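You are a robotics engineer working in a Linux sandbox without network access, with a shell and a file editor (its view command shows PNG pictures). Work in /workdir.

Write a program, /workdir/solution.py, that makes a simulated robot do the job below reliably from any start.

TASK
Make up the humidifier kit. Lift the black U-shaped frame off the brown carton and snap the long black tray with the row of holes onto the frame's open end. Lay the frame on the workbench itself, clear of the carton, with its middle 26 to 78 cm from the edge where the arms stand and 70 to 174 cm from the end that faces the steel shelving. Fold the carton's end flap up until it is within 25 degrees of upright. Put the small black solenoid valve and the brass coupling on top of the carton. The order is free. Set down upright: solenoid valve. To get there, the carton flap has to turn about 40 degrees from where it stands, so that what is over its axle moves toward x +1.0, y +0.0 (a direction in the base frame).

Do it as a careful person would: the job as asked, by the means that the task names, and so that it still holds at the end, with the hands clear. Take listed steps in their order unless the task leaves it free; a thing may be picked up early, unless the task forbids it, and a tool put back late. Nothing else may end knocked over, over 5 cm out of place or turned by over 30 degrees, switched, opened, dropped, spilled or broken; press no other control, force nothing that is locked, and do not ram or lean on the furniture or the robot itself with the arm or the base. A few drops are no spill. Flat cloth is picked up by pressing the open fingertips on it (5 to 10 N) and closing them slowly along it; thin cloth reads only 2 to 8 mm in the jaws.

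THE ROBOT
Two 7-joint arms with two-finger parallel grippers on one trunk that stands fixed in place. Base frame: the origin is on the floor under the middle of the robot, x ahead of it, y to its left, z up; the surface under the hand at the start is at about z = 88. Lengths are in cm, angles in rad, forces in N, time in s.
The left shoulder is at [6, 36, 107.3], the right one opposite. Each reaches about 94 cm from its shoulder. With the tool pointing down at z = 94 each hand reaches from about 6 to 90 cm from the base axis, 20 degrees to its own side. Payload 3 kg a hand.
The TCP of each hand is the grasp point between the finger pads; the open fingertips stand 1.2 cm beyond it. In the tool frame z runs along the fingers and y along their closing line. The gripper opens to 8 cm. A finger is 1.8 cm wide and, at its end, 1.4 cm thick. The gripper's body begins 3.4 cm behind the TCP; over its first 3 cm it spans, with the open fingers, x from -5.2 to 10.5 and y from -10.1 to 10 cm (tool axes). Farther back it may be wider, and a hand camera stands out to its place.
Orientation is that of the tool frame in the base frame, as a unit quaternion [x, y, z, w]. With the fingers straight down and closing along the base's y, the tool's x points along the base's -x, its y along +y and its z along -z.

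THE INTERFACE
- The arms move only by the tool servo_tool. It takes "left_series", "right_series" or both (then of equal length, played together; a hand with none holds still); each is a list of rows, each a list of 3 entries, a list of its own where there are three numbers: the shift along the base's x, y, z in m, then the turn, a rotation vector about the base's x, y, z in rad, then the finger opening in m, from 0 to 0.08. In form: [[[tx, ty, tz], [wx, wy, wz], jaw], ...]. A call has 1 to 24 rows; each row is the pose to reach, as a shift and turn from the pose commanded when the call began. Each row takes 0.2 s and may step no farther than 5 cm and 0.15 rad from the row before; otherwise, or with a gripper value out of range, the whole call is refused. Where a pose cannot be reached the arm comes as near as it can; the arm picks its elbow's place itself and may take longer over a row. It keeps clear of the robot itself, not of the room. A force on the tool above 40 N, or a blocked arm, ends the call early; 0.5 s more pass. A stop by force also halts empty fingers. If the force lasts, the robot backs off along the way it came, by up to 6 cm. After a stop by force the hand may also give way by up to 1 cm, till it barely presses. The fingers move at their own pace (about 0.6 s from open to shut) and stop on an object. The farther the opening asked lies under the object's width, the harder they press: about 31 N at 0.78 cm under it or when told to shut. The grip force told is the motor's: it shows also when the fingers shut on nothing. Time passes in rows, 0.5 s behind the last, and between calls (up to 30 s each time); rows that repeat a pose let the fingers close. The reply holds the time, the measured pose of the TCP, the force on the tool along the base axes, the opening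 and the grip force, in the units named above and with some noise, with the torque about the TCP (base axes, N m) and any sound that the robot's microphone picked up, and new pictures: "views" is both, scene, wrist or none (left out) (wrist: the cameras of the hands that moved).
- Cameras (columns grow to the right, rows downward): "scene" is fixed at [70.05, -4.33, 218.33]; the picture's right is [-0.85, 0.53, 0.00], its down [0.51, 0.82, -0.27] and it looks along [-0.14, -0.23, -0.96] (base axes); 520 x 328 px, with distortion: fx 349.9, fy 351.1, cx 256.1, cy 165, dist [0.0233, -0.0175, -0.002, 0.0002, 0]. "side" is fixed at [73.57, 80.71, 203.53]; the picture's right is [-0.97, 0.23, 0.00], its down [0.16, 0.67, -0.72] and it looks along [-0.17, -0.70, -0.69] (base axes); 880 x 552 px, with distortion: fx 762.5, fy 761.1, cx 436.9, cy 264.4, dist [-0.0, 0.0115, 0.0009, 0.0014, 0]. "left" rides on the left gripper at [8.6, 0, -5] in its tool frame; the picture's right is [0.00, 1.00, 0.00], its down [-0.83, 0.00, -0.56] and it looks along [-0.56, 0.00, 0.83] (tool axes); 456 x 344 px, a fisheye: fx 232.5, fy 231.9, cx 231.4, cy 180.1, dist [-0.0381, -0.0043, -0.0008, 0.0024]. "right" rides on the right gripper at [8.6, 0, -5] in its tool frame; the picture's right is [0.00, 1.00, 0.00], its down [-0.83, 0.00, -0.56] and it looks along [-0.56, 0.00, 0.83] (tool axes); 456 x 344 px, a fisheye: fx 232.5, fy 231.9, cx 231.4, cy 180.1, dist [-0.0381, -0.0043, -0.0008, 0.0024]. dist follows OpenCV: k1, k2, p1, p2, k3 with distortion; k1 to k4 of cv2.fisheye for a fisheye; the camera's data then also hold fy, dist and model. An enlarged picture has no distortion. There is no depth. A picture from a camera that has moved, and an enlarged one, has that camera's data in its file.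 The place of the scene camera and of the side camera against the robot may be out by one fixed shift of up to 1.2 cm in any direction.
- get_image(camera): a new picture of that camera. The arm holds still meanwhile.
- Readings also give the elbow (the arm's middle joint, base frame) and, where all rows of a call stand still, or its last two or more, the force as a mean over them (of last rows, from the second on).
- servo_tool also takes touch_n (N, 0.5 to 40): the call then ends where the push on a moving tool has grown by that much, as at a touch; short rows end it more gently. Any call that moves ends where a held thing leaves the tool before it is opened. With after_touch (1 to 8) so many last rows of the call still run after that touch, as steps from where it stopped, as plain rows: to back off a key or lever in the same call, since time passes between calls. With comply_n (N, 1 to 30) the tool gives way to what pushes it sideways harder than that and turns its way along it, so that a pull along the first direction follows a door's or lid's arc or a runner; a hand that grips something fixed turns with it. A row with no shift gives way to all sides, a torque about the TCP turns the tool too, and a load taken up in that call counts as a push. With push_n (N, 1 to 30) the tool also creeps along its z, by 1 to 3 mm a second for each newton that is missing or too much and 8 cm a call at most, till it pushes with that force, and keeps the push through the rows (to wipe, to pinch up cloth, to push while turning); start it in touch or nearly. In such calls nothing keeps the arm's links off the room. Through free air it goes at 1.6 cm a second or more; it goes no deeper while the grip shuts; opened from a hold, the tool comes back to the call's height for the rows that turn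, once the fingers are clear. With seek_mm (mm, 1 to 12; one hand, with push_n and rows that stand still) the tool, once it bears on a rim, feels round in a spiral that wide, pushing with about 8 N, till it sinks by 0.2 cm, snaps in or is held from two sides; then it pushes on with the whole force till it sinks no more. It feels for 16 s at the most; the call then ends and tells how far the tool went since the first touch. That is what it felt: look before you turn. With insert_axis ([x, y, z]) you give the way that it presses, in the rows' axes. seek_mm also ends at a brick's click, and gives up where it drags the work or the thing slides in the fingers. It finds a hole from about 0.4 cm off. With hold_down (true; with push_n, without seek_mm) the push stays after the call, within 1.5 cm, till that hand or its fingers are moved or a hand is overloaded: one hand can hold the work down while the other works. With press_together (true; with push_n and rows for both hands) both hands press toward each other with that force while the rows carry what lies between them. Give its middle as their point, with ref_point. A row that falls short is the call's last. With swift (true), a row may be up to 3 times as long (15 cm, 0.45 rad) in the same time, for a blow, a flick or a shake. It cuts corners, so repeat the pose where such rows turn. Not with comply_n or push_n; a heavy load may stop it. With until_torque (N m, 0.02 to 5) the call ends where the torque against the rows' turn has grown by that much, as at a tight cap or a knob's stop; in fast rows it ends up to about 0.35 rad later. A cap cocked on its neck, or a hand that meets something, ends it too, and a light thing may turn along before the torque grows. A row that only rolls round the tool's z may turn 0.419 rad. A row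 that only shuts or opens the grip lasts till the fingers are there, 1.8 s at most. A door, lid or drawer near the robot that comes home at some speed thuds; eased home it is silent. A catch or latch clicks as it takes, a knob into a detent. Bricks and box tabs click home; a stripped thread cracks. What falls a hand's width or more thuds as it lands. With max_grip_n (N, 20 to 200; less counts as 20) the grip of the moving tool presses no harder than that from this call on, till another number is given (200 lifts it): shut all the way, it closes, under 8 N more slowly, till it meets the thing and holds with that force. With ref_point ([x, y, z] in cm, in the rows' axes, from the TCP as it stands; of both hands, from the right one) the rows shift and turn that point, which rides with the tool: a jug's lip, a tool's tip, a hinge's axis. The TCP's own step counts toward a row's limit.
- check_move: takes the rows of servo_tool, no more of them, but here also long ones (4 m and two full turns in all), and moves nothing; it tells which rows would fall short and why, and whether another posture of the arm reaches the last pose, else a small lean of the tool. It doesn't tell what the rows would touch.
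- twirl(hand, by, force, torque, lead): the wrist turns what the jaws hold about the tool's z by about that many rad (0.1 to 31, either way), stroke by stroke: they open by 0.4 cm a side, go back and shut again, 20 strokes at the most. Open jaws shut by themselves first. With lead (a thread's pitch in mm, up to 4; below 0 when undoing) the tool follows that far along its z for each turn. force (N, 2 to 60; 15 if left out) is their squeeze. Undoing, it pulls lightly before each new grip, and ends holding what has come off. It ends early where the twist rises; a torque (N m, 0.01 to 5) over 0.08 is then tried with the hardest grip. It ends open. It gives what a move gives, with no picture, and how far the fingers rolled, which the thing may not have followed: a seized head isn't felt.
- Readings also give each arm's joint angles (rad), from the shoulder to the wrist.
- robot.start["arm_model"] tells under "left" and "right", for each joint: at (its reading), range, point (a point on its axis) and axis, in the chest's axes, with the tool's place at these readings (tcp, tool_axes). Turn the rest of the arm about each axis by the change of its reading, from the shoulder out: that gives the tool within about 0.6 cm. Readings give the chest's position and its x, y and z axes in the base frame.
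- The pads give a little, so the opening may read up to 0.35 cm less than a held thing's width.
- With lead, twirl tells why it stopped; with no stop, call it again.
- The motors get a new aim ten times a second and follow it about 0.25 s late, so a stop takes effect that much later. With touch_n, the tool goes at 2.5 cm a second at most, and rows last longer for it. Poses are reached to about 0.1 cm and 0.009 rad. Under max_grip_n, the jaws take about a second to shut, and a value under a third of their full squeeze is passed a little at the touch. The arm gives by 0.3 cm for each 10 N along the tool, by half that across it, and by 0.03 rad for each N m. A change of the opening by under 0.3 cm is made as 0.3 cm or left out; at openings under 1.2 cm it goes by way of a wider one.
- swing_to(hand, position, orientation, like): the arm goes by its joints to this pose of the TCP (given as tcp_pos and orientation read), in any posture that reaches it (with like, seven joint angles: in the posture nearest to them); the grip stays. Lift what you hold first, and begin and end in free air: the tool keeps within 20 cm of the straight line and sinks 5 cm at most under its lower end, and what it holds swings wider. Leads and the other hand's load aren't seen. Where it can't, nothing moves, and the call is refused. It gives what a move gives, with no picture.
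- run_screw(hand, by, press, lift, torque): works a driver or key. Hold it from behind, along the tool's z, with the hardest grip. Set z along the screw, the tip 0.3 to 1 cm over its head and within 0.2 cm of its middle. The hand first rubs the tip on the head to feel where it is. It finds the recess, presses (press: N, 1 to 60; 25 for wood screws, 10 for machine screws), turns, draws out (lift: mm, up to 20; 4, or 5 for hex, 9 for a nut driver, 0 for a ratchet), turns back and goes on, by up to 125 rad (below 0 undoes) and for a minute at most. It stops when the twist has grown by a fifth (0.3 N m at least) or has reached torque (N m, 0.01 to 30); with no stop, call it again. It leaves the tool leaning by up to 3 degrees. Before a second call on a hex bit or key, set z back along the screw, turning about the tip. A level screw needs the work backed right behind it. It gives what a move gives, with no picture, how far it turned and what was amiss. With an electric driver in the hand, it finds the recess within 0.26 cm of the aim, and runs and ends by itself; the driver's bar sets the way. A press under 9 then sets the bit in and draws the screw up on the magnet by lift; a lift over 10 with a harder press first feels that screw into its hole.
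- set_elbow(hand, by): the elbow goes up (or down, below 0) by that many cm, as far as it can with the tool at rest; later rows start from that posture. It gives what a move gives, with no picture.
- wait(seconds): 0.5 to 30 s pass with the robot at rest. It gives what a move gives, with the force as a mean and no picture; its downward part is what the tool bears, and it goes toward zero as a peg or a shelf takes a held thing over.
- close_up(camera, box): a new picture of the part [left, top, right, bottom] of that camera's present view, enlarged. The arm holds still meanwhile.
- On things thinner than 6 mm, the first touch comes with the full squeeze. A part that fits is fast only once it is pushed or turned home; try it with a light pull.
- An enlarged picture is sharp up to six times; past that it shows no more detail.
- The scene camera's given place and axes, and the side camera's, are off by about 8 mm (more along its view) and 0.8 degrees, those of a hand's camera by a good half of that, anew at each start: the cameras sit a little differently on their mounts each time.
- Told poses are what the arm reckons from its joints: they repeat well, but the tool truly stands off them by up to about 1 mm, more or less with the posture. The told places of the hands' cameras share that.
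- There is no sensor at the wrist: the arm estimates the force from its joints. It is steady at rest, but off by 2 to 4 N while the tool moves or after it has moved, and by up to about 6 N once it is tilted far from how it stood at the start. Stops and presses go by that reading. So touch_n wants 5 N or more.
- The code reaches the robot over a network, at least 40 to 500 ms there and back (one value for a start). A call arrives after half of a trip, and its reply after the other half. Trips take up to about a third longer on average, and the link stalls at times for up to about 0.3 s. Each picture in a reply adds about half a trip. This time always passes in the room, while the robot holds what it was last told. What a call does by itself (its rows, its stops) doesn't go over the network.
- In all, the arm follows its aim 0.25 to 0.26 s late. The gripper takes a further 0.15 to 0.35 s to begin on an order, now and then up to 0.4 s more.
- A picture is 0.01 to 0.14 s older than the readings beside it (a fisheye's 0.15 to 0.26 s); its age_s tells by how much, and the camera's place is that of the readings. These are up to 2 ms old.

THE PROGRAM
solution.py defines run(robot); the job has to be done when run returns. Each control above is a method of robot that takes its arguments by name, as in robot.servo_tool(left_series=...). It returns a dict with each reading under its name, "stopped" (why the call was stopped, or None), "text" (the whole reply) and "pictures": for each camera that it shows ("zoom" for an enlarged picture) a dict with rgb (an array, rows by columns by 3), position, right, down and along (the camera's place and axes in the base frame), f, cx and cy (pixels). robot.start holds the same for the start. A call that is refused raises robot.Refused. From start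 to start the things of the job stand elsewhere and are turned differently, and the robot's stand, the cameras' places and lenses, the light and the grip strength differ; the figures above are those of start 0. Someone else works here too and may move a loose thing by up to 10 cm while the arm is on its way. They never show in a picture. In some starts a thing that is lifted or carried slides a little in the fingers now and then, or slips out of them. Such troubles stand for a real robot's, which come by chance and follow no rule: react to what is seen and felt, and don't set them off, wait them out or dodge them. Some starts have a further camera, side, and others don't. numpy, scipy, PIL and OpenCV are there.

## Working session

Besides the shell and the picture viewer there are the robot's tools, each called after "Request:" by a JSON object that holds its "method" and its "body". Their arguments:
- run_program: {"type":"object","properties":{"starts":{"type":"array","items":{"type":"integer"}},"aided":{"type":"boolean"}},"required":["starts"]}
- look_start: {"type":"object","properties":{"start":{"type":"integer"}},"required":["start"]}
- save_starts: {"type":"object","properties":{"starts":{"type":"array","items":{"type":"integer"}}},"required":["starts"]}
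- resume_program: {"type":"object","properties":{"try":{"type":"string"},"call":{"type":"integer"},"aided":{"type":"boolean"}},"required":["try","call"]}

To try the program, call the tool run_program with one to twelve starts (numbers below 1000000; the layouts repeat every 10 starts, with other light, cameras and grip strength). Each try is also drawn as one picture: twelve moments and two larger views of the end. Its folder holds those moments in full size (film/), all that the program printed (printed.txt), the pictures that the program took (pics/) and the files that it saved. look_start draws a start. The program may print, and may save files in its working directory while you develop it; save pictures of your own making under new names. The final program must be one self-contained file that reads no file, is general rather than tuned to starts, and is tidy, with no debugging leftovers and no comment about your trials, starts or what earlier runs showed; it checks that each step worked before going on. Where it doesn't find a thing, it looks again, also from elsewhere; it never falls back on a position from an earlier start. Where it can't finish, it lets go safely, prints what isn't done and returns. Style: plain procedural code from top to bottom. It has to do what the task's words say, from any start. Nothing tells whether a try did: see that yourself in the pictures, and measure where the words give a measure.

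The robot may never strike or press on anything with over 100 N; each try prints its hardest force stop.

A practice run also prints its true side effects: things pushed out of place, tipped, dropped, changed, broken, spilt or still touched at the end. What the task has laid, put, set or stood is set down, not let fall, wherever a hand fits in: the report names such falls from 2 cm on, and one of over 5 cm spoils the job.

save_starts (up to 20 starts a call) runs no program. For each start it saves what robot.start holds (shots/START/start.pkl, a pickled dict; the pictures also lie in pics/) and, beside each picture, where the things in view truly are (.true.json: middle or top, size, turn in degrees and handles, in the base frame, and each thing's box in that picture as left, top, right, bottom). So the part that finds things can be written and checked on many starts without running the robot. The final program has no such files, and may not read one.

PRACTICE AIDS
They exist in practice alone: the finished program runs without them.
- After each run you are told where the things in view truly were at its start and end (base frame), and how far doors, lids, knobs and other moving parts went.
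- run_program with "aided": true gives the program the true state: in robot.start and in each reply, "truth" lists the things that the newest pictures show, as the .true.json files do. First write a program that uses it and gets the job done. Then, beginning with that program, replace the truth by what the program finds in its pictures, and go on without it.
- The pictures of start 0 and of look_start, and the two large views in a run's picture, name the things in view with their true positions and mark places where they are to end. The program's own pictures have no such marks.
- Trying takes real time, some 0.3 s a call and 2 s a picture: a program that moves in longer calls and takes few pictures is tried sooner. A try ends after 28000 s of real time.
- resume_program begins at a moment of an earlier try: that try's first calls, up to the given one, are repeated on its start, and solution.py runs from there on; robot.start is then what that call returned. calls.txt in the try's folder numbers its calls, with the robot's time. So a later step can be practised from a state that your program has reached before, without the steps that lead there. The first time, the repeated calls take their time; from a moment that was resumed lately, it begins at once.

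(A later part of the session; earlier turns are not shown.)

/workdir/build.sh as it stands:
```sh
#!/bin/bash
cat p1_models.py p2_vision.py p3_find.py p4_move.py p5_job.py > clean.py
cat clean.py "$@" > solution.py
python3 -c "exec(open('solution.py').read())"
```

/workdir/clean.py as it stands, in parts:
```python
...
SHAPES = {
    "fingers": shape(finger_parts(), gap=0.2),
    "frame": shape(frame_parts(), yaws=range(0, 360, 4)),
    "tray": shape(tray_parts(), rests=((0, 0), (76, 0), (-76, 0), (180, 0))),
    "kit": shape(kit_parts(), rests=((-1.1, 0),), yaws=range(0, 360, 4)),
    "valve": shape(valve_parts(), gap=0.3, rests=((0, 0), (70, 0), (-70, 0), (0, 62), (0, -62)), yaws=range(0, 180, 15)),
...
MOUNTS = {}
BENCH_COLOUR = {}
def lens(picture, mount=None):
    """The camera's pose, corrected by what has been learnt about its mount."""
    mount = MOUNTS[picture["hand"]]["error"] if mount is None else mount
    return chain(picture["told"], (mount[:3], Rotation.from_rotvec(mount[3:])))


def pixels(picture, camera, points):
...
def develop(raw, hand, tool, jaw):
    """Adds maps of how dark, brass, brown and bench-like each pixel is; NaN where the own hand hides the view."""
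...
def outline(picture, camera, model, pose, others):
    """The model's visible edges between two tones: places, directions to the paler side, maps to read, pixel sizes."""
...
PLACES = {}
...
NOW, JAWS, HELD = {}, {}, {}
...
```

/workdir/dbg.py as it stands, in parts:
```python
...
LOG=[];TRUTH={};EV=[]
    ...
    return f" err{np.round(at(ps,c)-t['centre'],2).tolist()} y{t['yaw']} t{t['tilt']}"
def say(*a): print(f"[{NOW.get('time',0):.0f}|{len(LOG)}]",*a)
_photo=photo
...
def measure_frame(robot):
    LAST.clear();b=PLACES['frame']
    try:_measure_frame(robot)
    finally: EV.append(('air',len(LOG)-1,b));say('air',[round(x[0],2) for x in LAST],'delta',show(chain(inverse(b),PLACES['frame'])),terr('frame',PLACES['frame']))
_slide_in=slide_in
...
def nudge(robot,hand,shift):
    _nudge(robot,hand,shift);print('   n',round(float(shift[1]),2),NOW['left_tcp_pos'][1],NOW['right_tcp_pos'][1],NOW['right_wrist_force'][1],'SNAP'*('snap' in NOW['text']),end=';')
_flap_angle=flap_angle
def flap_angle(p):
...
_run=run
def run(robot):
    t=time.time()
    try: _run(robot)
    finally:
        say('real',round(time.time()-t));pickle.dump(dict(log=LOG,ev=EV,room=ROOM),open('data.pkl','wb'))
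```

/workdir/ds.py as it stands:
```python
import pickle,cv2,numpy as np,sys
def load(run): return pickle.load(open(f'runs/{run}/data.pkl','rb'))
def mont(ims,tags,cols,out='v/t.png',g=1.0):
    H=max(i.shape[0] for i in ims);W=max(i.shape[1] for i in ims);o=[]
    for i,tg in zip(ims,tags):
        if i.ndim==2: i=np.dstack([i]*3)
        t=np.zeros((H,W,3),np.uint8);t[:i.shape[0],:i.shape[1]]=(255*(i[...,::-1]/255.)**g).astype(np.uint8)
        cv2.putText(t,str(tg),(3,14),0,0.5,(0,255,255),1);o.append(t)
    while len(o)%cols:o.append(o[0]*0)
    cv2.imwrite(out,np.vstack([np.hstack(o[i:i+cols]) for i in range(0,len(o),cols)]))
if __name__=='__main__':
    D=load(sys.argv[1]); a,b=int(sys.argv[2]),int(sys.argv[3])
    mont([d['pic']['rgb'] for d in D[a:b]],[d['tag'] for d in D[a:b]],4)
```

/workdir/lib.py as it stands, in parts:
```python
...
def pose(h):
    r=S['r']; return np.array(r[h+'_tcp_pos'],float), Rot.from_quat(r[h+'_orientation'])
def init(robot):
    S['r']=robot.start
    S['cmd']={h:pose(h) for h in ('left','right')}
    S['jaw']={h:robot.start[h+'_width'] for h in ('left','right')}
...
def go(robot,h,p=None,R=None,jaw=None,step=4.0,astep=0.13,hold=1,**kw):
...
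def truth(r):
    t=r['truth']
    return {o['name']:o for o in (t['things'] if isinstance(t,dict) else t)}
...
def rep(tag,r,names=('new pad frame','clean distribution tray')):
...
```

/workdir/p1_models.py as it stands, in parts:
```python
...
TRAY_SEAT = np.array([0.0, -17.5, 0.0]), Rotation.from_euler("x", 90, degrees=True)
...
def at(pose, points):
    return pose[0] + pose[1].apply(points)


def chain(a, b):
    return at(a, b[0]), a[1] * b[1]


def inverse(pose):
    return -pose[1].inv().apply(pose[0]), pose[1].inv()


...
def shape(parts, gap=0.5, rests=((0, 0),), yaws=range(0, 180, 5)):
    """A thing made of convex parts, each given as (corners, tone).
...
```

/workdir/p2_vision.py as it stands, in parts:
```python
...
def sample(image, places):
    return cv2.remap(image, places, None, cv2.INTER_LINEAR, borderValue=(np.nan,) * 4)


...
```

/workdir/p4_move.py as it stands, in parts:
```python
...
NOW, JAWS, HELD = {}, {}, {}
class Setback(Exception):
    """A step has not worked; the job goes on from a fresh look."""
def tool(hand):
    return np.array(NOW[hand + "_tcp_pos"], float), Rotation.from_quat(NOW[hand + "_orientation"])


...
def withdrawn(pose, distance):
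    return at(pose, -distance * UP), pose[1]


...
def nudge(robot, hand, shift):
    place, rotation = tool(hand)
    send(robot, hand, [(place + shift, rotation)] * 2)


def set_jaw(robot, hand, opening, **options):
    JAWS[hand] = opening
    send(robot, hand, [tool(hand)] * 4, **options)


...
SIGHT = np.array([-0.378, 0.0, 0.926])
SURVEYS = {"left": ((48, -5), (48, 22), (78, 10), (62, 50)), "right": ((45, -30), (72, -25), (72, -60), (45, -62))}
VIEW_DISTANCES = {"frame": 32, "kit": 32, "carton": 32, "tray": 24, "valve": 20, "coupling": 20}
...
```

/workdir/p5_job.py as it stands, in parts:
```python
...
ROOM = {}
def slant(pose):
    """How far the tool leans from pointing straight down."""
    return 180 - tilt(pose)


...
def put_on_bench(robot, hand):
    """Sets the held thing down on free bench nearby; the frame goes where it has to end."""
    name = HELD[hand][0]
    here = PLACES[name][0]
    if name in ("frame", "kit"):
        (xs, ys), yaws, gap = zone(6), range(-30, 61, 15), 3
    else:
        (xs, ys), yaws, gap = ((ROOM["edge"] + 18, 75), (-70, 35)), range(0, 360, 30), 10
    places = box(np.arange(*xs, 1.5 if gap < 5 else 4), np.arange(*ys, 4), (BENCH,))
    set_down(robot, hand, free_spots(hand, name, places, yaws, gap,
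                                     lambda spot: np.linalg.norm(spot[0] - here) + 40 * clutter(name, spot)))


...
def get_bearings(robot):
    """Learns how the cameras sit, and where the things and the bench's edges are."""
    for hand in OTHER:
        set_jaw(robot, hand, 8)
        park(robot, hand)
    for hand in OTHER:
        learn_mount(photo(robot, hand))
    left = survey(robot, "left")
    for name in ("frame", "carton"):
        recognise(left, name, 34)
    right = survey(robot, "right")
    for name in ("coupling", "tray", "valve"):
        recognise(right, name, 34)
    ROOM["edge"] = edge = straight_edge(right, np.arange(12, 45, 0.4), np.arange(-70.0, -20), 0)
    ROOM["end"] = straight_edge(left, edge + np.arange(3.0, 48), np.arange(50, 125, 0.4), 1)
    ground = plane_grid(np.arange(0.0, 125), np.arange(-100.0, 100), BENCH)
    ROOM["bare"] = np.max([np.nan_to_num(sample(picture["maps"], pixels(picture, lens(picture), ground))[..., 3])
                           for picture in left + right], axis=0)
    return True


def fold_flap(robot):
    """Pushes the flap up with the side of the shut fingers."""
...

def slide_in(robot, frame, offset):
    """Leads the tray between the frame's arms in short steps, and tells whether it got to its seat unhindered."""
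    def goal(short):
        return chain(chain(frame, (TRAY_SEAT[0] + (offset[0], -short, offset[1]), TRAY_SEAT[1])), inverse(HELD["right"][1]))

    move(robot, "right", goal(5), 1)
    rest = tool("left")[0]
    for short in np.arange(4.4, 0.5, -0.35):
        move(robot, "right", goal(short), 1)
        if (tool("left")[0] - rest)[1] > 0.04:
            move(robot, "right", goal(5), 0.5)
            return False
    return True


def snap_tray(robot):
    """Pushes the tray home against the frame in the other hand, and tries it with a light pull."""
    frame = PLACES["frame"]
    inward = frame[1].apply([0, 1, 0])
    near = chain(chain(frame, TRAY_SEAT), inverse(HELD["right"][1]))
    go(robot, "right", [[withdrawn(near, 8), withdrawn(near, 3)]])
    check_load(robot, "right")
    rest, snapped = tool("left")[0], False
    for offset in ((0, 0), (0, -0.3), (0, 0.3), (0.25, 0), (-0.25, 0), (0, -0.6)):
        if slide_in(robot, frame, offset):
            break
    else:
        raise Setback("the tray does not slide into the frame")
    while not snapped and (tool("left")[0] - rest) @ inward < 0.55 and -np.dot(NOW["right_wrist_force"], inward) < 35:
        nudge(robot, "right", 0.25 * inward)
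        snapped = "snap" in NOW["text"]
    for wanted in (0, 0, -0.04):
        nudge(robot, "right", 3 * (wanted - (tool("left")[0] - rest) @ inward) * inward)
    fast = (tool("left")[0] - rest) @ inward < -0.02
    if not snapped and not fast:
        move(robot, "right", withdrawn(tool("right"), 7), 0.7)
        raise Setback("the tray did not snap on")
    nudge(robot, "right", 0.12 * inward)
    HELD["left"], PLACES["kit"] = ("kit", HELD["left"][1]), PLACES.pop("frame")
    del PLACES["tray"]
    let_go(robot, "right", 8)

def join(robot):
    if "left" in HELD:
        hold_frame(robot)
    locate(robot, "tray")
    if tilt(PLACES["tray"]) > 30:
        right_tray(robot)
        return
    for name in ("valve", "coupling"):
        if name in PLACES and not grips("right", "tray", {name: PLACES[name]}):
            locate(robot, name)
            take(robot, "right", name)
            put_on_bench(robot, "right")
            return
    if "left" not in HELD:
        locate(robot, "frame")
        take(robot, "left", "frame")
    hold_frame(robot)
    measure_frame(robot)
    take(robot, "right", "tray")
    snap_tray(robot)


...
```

View /workdir/runs/013_start12/film.png

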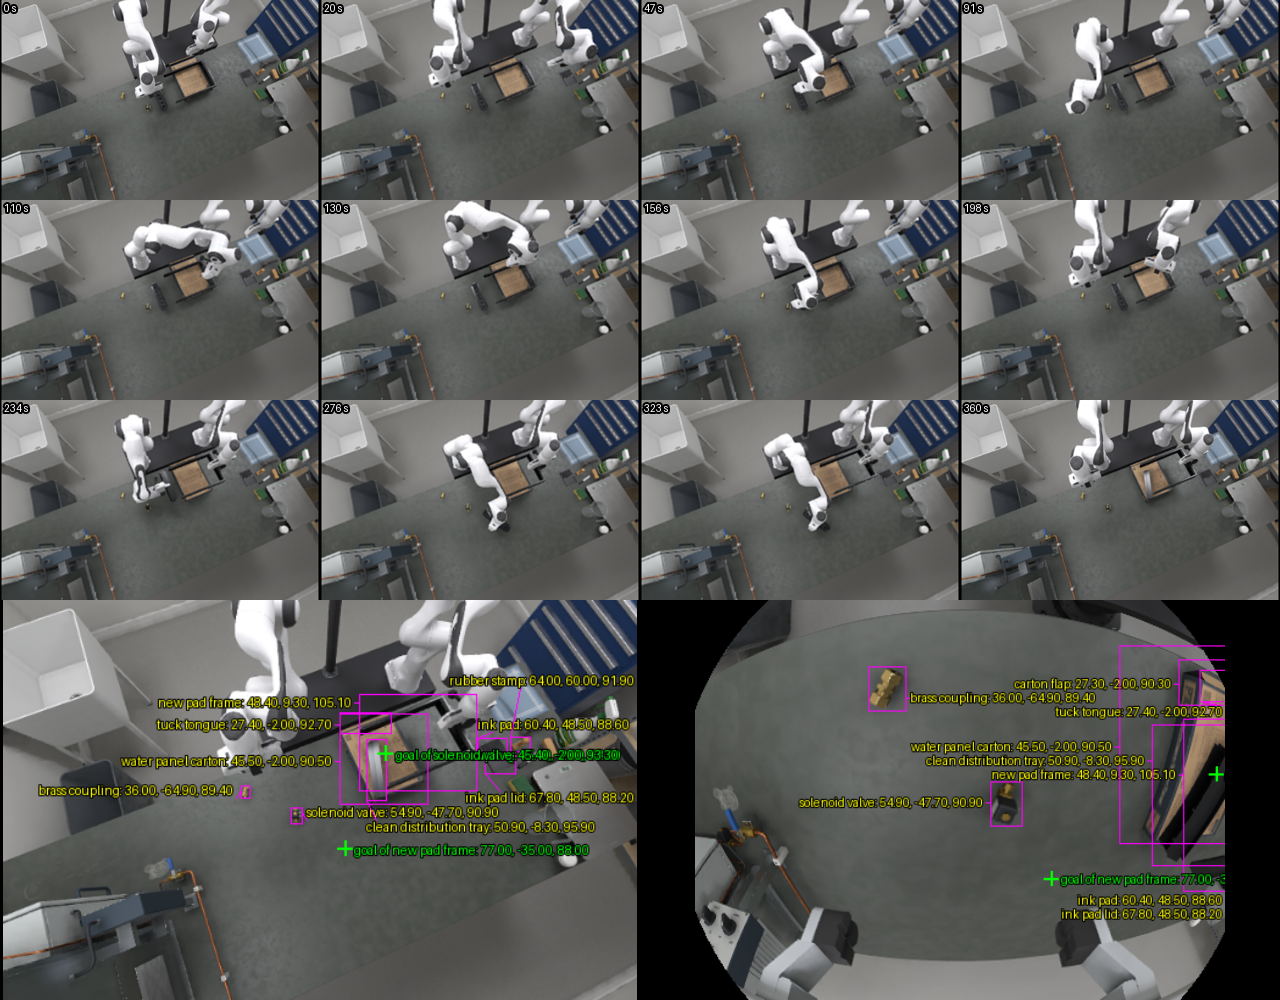

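```bash
cd /workdir && grep "n 0.25" runs/013_start12/printed.txt | tail -1 | cut -c1-900; cat > dl.py <<'E'
import sys,pickle,time
exec(open('clean.py').read())
from ds import mont
NAMES={'frame':'new pad frame','kit':'new pad frame','tray':'clean distribution tray','valve':'solenoid valve','coupling':'brass coupling','carton':'water panel carton'}
def data(run): return pickle.load(open(f'runs/{run}/data.pkl','rb'))
def pic(D,i):
    d=D['log'][i];MOUNTS.clear();MOUNTS.update({h:dict(m) for h,m in d['mounts'].items()});BENCH_COLOUR.clear();BENCH_COLOUR.update(d['colour'])
    PLACES.clear();PLACES.update(d['places']);HELD.clear();HELD.update(d['held'])
    p=develop(d['raw'],d['hand'],d['tool'],d['jaw']);p['truth']=d['truth'];p['n']=i;return p
def draw(p,things,k=2,crop=None,g=0.7):
    im=(255*(p['rgb']/255.)**g).astype(np.uint8)
    im[np.isnan(p['maps'][...,0])]//=np.array([1,2,2],np.uint8)
    im=cv2.resize(im,None,fx=k,fy=k,interpolation=cv2.INTER_CUBIC)
    cam=lens(p)
    for n,ps in things.items():
        m=outline(p,cam,SHAPES[n],ps,{a:b for a,b in things.items() if a!=n})
        for (u,v),t in zip(pixels(p,cam,m[0]),m[2]):
            cv2.circle(im,(int(((u+.5)*k-.5)*8),int(((v+.5)*k-.5)*8)),6,[(0,255,0),(255,0,0),(0,255,255)][t],-1,shift=3)
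    if crop is not None:
        u,v=(pixels(p,cam,np.array(crop[0],float))*k).astype(int);h=crop[1]
        im=cv2.copyMakeBorder(im,h,h,h,h,0)[v:v+2*h,u:u+2*h]
    return im
def show(ps): return np.round(ps[0],2).tolist(),np.round(ps[1].as_euler('xyz',degrees=True),2).tolist()
if __name__=='__main__':
    D=data(sys.argv[1]);ids=[int(a) for a in sys.argv[3:]]
    ims=[]
    for i in ids:
        p=pic(D,i);ims.append(draw(p,dict(PLACES),k=1))
    mont(ims,ids,int(sys.argv[2]))
E
python3 dl.py 013_start12 3 0 2 3 4 5 6 7 8 9 24 27 28
```

```text
   n 0.25 26.47 -8.83 -0.5 ;   n 0.25 26.51 -8.7 -4.3 ;   n 0.25 26.64 -8.59 -3.4 ;   n 0.25 26.75 -8.45 -10.0 ;   n 0.25 26.82 -8.36 -11.9 ;   n 0.25 26.92 -8.23 -16.3 ;   n 0.25 27.02 -8.06 -17.1 SNAP;   n -1.65 26.3 -8.79 2.5 ;   n 0.51 26.53 -8.57 -5.6 ;   n -0.3 26.44 -8.68 0.3 ;   n 0.12 26.49 -8.63 -0.3 ;Setback: the left hand has no free way.
```

View /workdir/v/t.png

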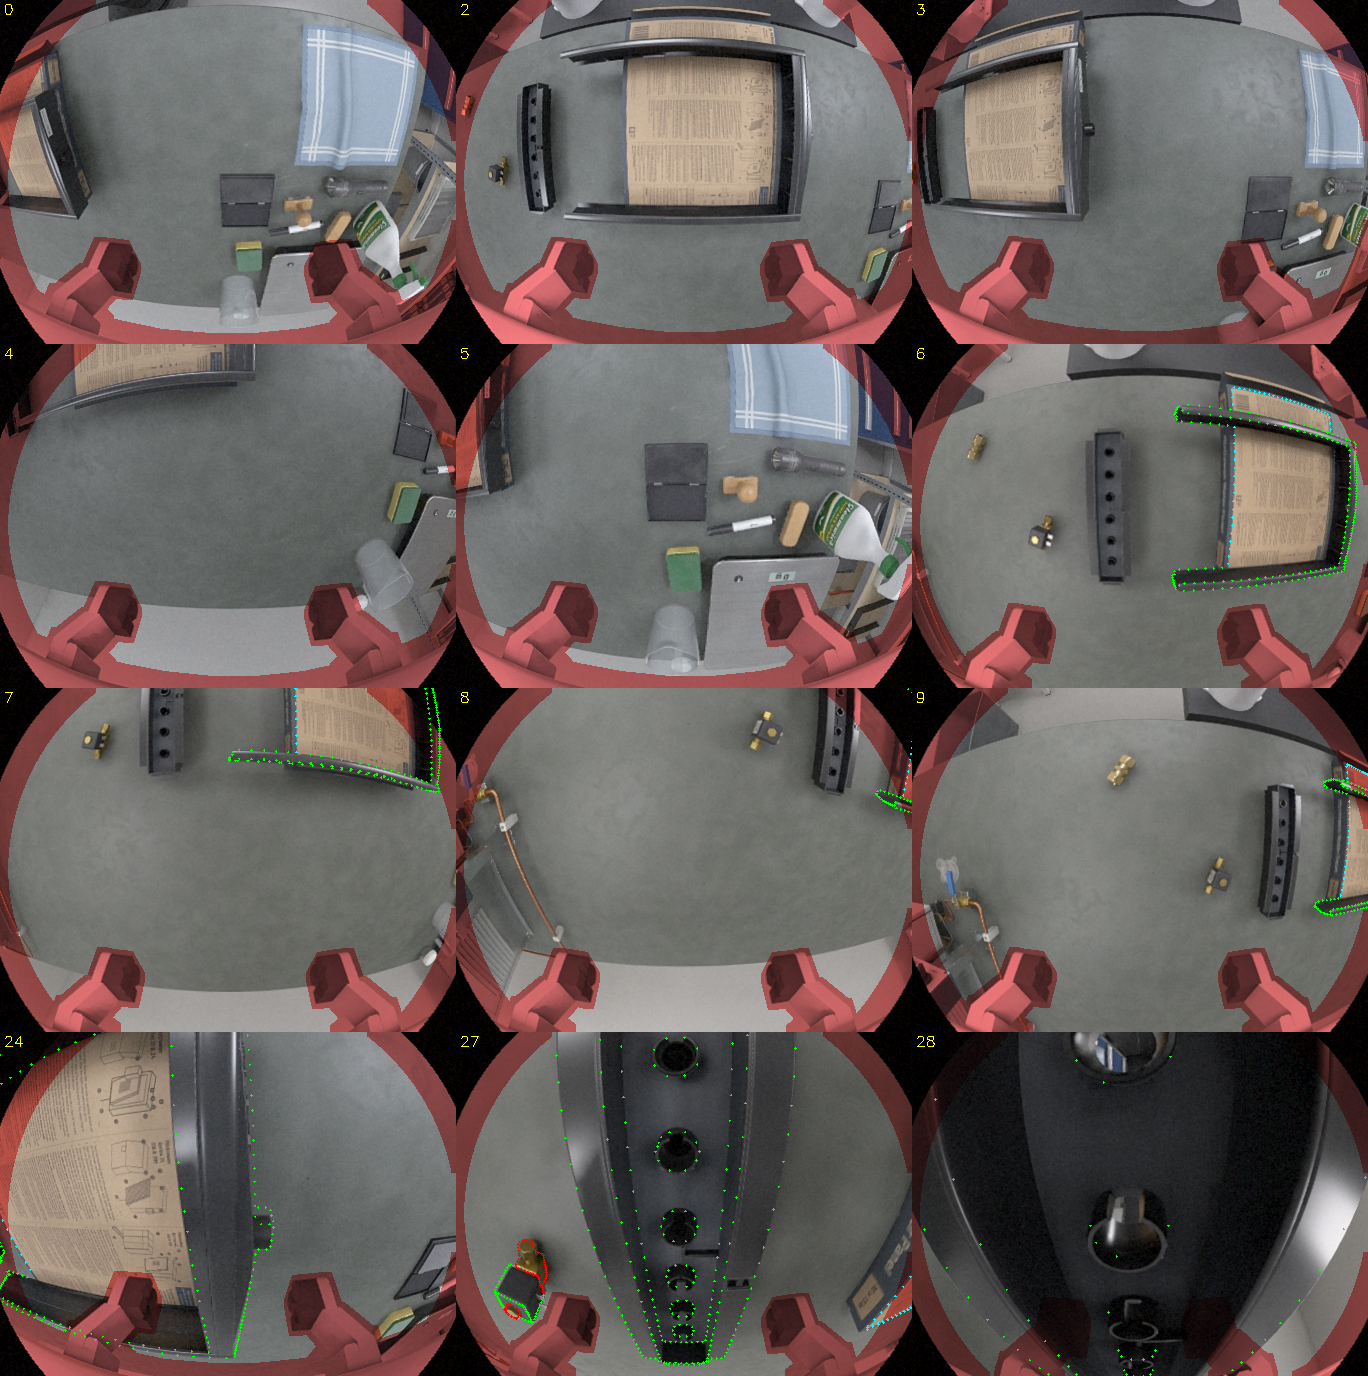

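```bash
cd /workdir && tail -14 runs/013_start12/calls.txt && cat > e9.py <<'E'
def run(robot):
    init(robot)
    rep('start',go(robot,'right',jaw=0,hold=2,views='scene'))
    rep('open',go(robot,'right',jaw=8,hold=3,views='both'))
    p=pose('right')[0]
    for d in (0.5,1,1.5,2,2.5,3,4):
        r=go(robot,'right',p+[0,-d,0],hold=1,views='scene')
        T=truth(r);t=T.get('clean distribution tray',{});f=T.get('new pad frame',{})
        print(d,r['left_tcp_pos'],r['right_tcp_pos'],r['right_wrist_force'],r['right_width'],t.get('centre'),t.get('foot_top_z'),f.get('centre'),f.get('foot_top_z'),[l for l in r['text'].split('\n') if 'heard' in l])
E
cat lib.py e9.py > solution.py
```

```text
218 343.9 s servo_tool
219 344.9 s servo_tool
220 345.9 s servo_tool
221 346.8 s servo_tool
222 347.8 s servo_tool
223 348.8 s servo_tool
224 349.7 s servo_tool
225 350.7 s servo_tool
226 351.7 s servo_tool
227 352.6 s servo_tool
228 354.6 s servo_tool
229 356.2 s servo_tool
230 356.3 s check_move
231 359.8 s servo_tool
```

Request:
{"method": "resume_program", "body": {"try": "013_start12", "call": 227, "aided": true}}

```text
start 12: the program ran to its end; ended at 363 s after 9 calls; force stops 0; side effects: pad frame is still touched; picture: runs/014_start12/film.png
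truly, at the start (base frame, cm): new pad frame middle [48.0, -4.8, 95.8], turned 180.0 degrees; grey workbench top [77.0, -35.0, 88.0], turned -90.0 degrees; carton flap middle [26.1, -2.0, 89.7], turned to 45.0 degrees (shut 0.0, open 170.0); brass coupling middle [36.0, -64.9, 89.4], turned -34.0 degrees; water panel carton middle [45.1, -2.0, 90.5], turned 0.0 degrees; solenoid valve middle [54.9, -47.7, 90.9], turned -19.0 degrees; clean distribution tray middle [50.0, -35.0, 90.5], turned 0.0 degrees; tuck tongue middle [25.1, -2.0, 91.9], turned to -0.0 degrees (shut 0.0, open 95.0)
truly, at the end (base frame, cm): new pad frame middle [48.4, 9.4, 105.2], turned -180.0 degrees; grey workbench top [77.0, -35.0, 88.0], turned -90.0 degrees; carton flap middle [27.3, -2.0, 90.3], turned to 18.5 degrees (shut 0.0, open 170.0); brass coupling middle [36.0, -64.9, 89.4], turned -34.0 degrees; water panel carton middle [45.5, -2.0, 90.5], turned 0.0 degrees; solenoid valve middle [54.9, -47.7, 90.9], turned -19.0 degrees; clean distribution tray middle [48.5, -8.1, 105.0], turned 0.0 degrees; tuck tongue middle [27.4, -2.0, 92.7], turned to 0.2 degrees (shut 0.0, open 95.0); ink pad middle [60.4, 48.5, 88.6], turned -90.0 degrees; ink pad lid middle [67.8, 48.5, 88.2], turned to 180.0 degrees (shut 0.0, open 180.0); rubber stamp middle [64.0, 60.0, 91.9], turned -86.0 degrees; sponge middle [82.0, 50.0, 89.6]
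truly, parts that move: carton flap turns from 0 (shut) to 170 (open) degrees: 45 at the start, 18.4 to 45 on the way, 18.5 at the end; tuck tongue turns from 0 (shut) to 95 (open) degrees: -0 at the start, -0 to 0.3 on the way, 0.2 at the end; ink pad lid turns from 0 (shut) to 180 (open) degrees: 180 at the start, 180 to 180 on the way, 180 at the end; power switch turns from 0 (shut) to 70 (open) degrees: 0 at the start, 0 to 0 on the way, 0 at the end; humidity dial turns from 0 (shut) to 270 (open) degrees: 0 at the start, 0 to 0 on the way, 0 at the end
start t=353.8 | l [48.11, 26.46, 107.62] F[1.78, -0.86, -2.3] T[-0.1, 0.28, -0.06] w3.01 g39.2 | r [48.41, -8.63, 105.23] F[-1.35, -0.34, -0.24] T[0.35, -0.17, 0.45] w4.5 g39.2
      new pad frame {'centre': [48.3, 9.3, 105.3], 'yaw': -180.0, 'tilt': 90, 'foot_top_z': [102.3, 108.4]}
      clean distribution tray {'centre': [48.4, -8.2, 105.2], 'yaw': 0.0, 'tilt': 90, 'foot_top_z': [101.7, 108.8]}
open t=355.6 | l [48.14, 26.49, 107.56] F[1.29, 0.24, -2.65] T[0.39, 0.22, 0.15] w3.01 g38.8 | r [48.37, -8.65, 105.19] F[-1.17, -1.67, -0.03] T[0.11, -0.24, 0.53] w8.0 g0.0
      new pad frame {'centre': [48.4, 9.3, 105.1], 'yaw': -180.0, 'tilt': 91, 'foot_top_z': [101.8, 108.4]}
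      clean distribution tray {'centre': [48.5, -8.2, 104.8], 'yaw': 0.0, 'tilt': 91, 'foot_top_z': [101.2, 108.4]}
0.5 [48.14, 26.49, 107.56] [48.33, -9.18, 105.2] [-0.7, -2.6, 0.2] 8.0 [48.5, -8.2, 104.8] [101.2, 108.4] [48.4, 9.4, 105.1] [101.8, 108.4] []
1 [48.14, 26.49, 107.56] [48.38, -9.66, 105.18] [0.0, -2.7, 0.9] 8.0 [48.5, -8.2, 104.8] [101.2, 108.3] [48.4, 9.4, 105.1] [101.8, 108.4] []
1.5 [48.17, 26.37, 107.53] [48.37, -10.02, 105.18] [-1.4, 1.3, -0.1] 8.0 [48.5, -8.3, 104.8] [101.2, 108.4] [48.4, 9.2, 105.1] [101.8, 108.3] []
2 [48.13, 26.16, 107.52] [48.29, -10.3, 105.26] [-1.8, 8.0, 1.2] 7.98 [48.4, -8.5, 104.8] [101.2, 108.4] [48.4, 9.0, 105.1] [101.9, 108.3] []
2.5 [48.19, 26.55, 107.55] [48.34, -11.18, 105.15] [-0.6, 0.0, 0.2] 8.0 [48.5, -8.1, 105.0] [101.4, 108.6] [48.4, 9.4, 105.2] [102.1, 108.4] []
3 [48.18, 26.54, 107.55] [48.39, -11.65, 105.2] [-1.3, 0.2, 0.2] 8.0 [48.5, -8.2, 105.0] [101.4, 108.6] [48.4, 9.4, 105.2] [102.1, 108.4] []
4 [48.18, 26.54, 107.55] [48.32, -12.63, 105.16] [-0.9, -0.6, 1.5] 8.0 [48.5, -8.1, 105.0] [101.4, 108.6] [48.4, 9.4, 105.2] [102.1, 108.4] []
```

```bash
cd /workdir && python3 - <<'E'
s=open('p5_job.py').read()
a=s.index('def slide_in(');b=s.index('def join(')
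s=s[:a]+'''def slide_in(robot, frame, offset):
    """Leads the tray between the frame's arms in short steps, and tells whether it got in without shifting the frame."""
    def goal(short):
        seat = TRAY_SEAT[0] + (offset[0], -short, offset[1]), TRAY_SEAT[1]
        return chain(chain(frame, seat), inverse(HELD["right"][1]))

    move(robot, "right", goal(5.5), 1)
    rest = tool("left")[0]
    for short in np.arange(4.9, 1.6, -0.35):
        move(robot, "right", goal(short), 1)
        if (tool("left")[0] - rest)[1] > 0.05:
            move(robot, "right", goal(5.5), 0.5)
            return False
    return True


def press_home(robot, inward):
    """Pushes until the snap is heard, then eases off; the other arm's give tells how hard the push is."""
    rest, snapped = tool("left")[0], False
    for _ in range(30):
        nudge(robot, "right", 0.25 * inward)
        snapped = "snap" in NOW["text"]
        if snapped or -np.dot(NOW["right_wrist_force"], inward) > 36 or (tool("left")[0] - rest) @ inward > 1.5:
            break
    for _ in range(3):
        nudge(robot, "right", -1.7 * max((tool("left")[0] - rest) @ inward - 0.03, 0) * inward)
    return snapped


def snap_tray(robot):
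    """Snaps the tray into the frame that the other hand holds, and lets go of it."""
    frame = PLACES["frame"]
    seated = chain(chain(frame, TRAY_SEAT), inverse(HELD["right"][1]))
    go(robot, "right", [[withdrawn(seated, 8), seated]])
    offsets = (0, 0), (0, -0.3), (0, 0.3), (0.25, 0), (-0.25, 0), (0, -0.6)
    if not any(slide_in(robot, frame, offset) for offset in offsets) or not press_home(robot, frame[1].apply([0, 1, 0])):
        move(robot, "right", withdrawn(tool("right"), 7), 0.7)
        raise Setback("the tray did not snap on")
    HELD["left"], PLACES["kit"] = ("kit", HELD["left"][1]), PLACES.pop("frame")
    del HELD["right"], PLACES["tray"]
    # The frame sags under the tray's weight; the fingers follow it so as not to catch the flanges.
    around_tray = chain(inverse(tool("left")), tool("right"))
    set_jaw(robot, "right", 8)
    move(robot, "right", chain(tool("left"), around_tray), 0.3)
    move(robot, "right", withdrawn(tool("right"), 4), 0.4)
    move(robot, "right", withdrawn(tool("right"), 6), 2)


'''+s[b:]
s=s.replace('''    ROOM["bare"] = np.max([np.nan_to_num(sample(picture["maps"], pixels(picture, lens(picture), ground))[..., 3])
                           for picture in left + right], axis=0)
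''','''    ROOM["bare"] = np.max([np.nan_to_num(sample(picture["maps"], pixels(picture, lens(picture), ground))[..., 3])
                           for picture in left + right], axis=0)
    for name, pose in PLACES.items():
        ROOM["bare"][np.all(np.abs(at(inverse(pose), ground.reshape(-1, 3)))[:, :2]
                            < SHAPES[name]["corners"].max(0)[:2] + 3, axis=1).reshape(ground.shape[:2])] = 1
''')
s=s.replace("range(0, 360, 30), 10\n","range(0, 360, 30), 4 if name == \"tray\" else 9\n").replace("1.5 if gap < 5 else 4","1.5")
open('p5_job.py','w').write(s)
s=open('p4_move.py').read()
s=s.replace("(62, 50)","(48, 56)")
open('p4_move.py','w').write(s)
s=open('dbg.py').read()
s=s.replace('''def say(*a): print(f"[{NOW.get('time',0):.0f}|{len(LOG)}]",*a)''','''OUT=[]
def print(*a,end='\\n'): OUT.append(' '.join(map(str,a))+end)
def say(*a): print(f"[{NOW.get('time',0):.0f}|{len(LOG)}|c{CALLS[0]}]",*a)
CALLS=[0]
class Counted:
    def __init__(s,r): s.r=r;s.start=r.start;s.Refused=r.Refused
    def __getattr__(s,k):
        CALLS[0]+=1;return getattr(s.r,k)''')
s=s.replace("try: _run(robot)","try: _run(Counted(robot))")
s=s.replace("open('data.pkl','wb'))","open('data.pkl','wb'))\n        open('log.txt','w').write(''.join(OUT))\n        import sys;sys.stdout.write(''.join(l for l in OUT if l.startswith(('Setback','Not done','The kit')))[-400:])")
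s=s.replace("_flap_angle=flap_angle","""_snap_tray=snap_tray
def snap_tray(robot):
    _snap_tray(robot);say('snapped')
_move=move
def move(robot,hand,goal,pace,**o):
    if pace==0.3: say('sag',np.round(goal[0]-tool(hand)[0],2).tolist())
    a=tool('left')[0];r=_move(robot,hand,goal,pace,**o)
    if pace==0.4 and slant(goal)>70: say('out',np.round(tool('left')[0]-a,2).tolist())
    return r
_flap_angle=flap_angle""")
s=s.replace("print('   n',round(float(shift[1]),2),NOW['left_tcp_pos'][1],NOW['right_tcp_pos'][1],NOW['right_wrist_force'][1],'SNAP'*('snap' in NOW['text']),end=';')","print(NOW['left_tcp_pos'][1],NOW['right_wrist_force'][1],'SNAP'*('snap' in NOW['text']),end=';')")
s=s.replace("[round(x[0],2) for x in LAST],'delta'","[round(float(x[0]),2) for x in LAST],'delta'")
open('dbg.py','w').write(s)
E
./build.sh dbg.py
```

```text
(no output)
```

Request:
{"method": "run_program", "body": {"starts": [12,13], "aided": true}}

```text
start 12: the program ran to its end; ended at 875 s after 564 calls; force stops 0; side effects: none; picture: runs/015_start12/film.png
truly, at the start (base frame, cm): new pad frame middle [48.0, -4.8, 95.8], turned 180.0 degrees; grey workbench top [77.0, -35.0, 88.0], turned -90.0 degrees; carton flap middle [26.1, -2.0, 89.7], turned to 45.0 degrees (shut 0.0, open 170.0); brass coupling middle [36.0, -64.9, 89.4], turned -34.0 degrees; water panel carton middle [45.1, -2.0, 90.5], turned 0.0 degrees; solenoid valve middle [54.9, -47.7, 90.9], turned -19.0 degrees; clean distribution tray middle [50.0, -35.0, 90.5], turned 0.0 degrees; tuck tongue middle [25.1, -2.0, 91.9], turned to -0.0 degrees (shut 0.0, open 95.0)
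truly, at the end (base frame, cm): new pad frame middle [79.4, 0.3, 91.2], turned -180.0 degrees; grey workbench top [77.0, -35.0, 88.0], turned -90.0 degrees; carton flap middle [27.3, -2.0, 90.3], turned to 18.5 degrees (shut 0.0, open 170.0); brass coupling middle [40.2, -2.3, 94.4], turned -60.0 degrees; water panel carton middle [45.5, -2.0, 90.5], turned 0.0 degrees; solenoid valve middle [50.8, -1.8, 95.9], turned -60.0 degrees; ink pad middle [60.4, 48.5, 88.6], turned -90.0 degrees; rubber stamp middle [64.0, 60.0, 91.9], turned -86.0 degrees; cleaning cloth middle [40.5, 70.4, 88.3], its own corners [[26.1, 83.5, 88.3], [27.5, 56.7, 88.6], [54.7, 57.8, 88.1], [54.0, 84.4, 88.3]], 96% lying open; ink pad lid middle [67.8, 48.5, 88.2], turned to 180.0 degrees (shut 0.0, open 180.0)
truly, parts that move: carton flap turns from 0 (shut) to 170 (open) degrees: 45 at the start, 18.5 to 45 on the way, 18.5 at the end; tuck tongue turns from 0 (shut) to 95 (open) degrees: -0 at the start, -0 to 0.2 on the way, 0.2 at the end; ink pad lid turns from 0 (shut) to 180 (open) degrees: 180 at the start, 180 to 180 on the way, 180 at the end; parcel scale tare button slides from 0 (shut) to 2 (open) mm: -0 at the start, -0 to -0 on the way, -0 at the end; spray bottle trigger turns from 0 (shut) to 20 (open) degrees: -0 at the start, -0 to -0 on the way, -0 at the end; power switch turns from 0 (shut) to 70 (open) degrees: 0 at the start, 0 to 0 on the way, 0 at the end; humidity dial turns from 0 (shut) to 270 (open) degrees: 0 at the start, 0 to 0 on the way, 0 at the end; water valve lever turns from 0 (shut) to 90 (open) degrees: 0 at the start, 0 to 0 on the way, 0 at the end
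Setback: the coupling is no longer where it was.
Setback: the kit is not to be seen.
The kit is made up.

start 13: the program ran to its end; ended at 704 s after 393 calls; force stops 0; side effects: pipe coupling tipped; picture: runs/015_start13/film.png
truly, at the start (base frame, cm): new pad frame middle [48.0, -4.8, 95.8], turned 180.0 degrees; grey workbench top [77.0, -35.0, 88.0], turned -90.0 degrees; carton flap middle [26.1, -2.0, 89.7], turned to 45.0 degrees (shut 0.0, open 170.0); brass coupling middle [67.1, -66.9, 89.4], turned -112.0 degrees; water panel carton middle [45.1, -2.0, 90.5], turned 0.0 degrees; solenoid valve middle [73.9, -29.3, 90.9], turned 8.0 degrees; clean distribution tray middle [50.0, -35.0, 90.5], turned 0.0 degrees; tuck tongue middle [25.1, -2.0, 91.9], turned to -0.0 degrees (shut 0.0, open 95.0)
truly, at the end (base frame, cm): new pad frame middle [79.8, -0.1, 91.2], turned -179.0 degrees; grey workbench top [77.0, -35.0, 88.0], turned -90.0 degrees; carton flap middle [27.3, -2.0, 90.3], turned to 18.5 degrees (shut 0.0, open 170.0); brass coupling middle [40.2, -2.1, 94.4], turned -60.0 degrees; water panel carton middle [45.4, -2.0, 90.5], turned 0.0 degrees; solenoid valve middle [51.0, -1.6, 95.9], turned -60.0 degrees; ink pad middle [60.4, 48.5, 88.6], turned -90.0 degrees; rubber stamp middle [64.0, 60.0, 91.9], turned -86.0 degrees; cleaning cloth middle [40.5, 70.4, 88.3], its own corners [[26.1, 83.5, 88.3], [27.5, 56.7, 88.6], [54.7, 57.8, 88.1], [54.0, 84.4, 88.3]], 96% lying open; ink pad lid middle [67.8, 48.5, 88.2], turned to 180.0 degrees (shut 0.0, open 180.0)
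truly, parts that move: carton flap turns from 0 (shut) to 170 (open) degrees: 45 at the start, 18.5 to 45 on the way, 18.5 at the end; tuck tongue turns from 0 (shut) to 95 (open) degrees: -0 at the start, -0 to 0.3 on the way, 0.3 at the end; ink pad lid turns from 0 (shut) to 180 (open) degrees: 180 at the start, 180 to 180 on the way, 180 at the end; parcel scale tare button slides from 0 (shut) to 2 (open) mm: -0 at the start, -0 to -0 on the way, -0 at the end; spray bottle trigger turns from 0 (shut) to 20 (open) degrees: -0 at the start, -0 to -0 on the way, -0 at the end; power switch turns from 0 (shut) to 70 (open) degrees: 0 at the start, 0 to 0 on the way, 0 at the end; water valve lever turns from 0 (shut) to 90 (open) degrees: 0 at the start, 0 to 0 on the way, 0 at the end
Setback: the coupling is no longer where it was.
Setback: the coupling slipped out of the hand.
Setback: the coupling slipped out of the hand.
The kit is made up.
```

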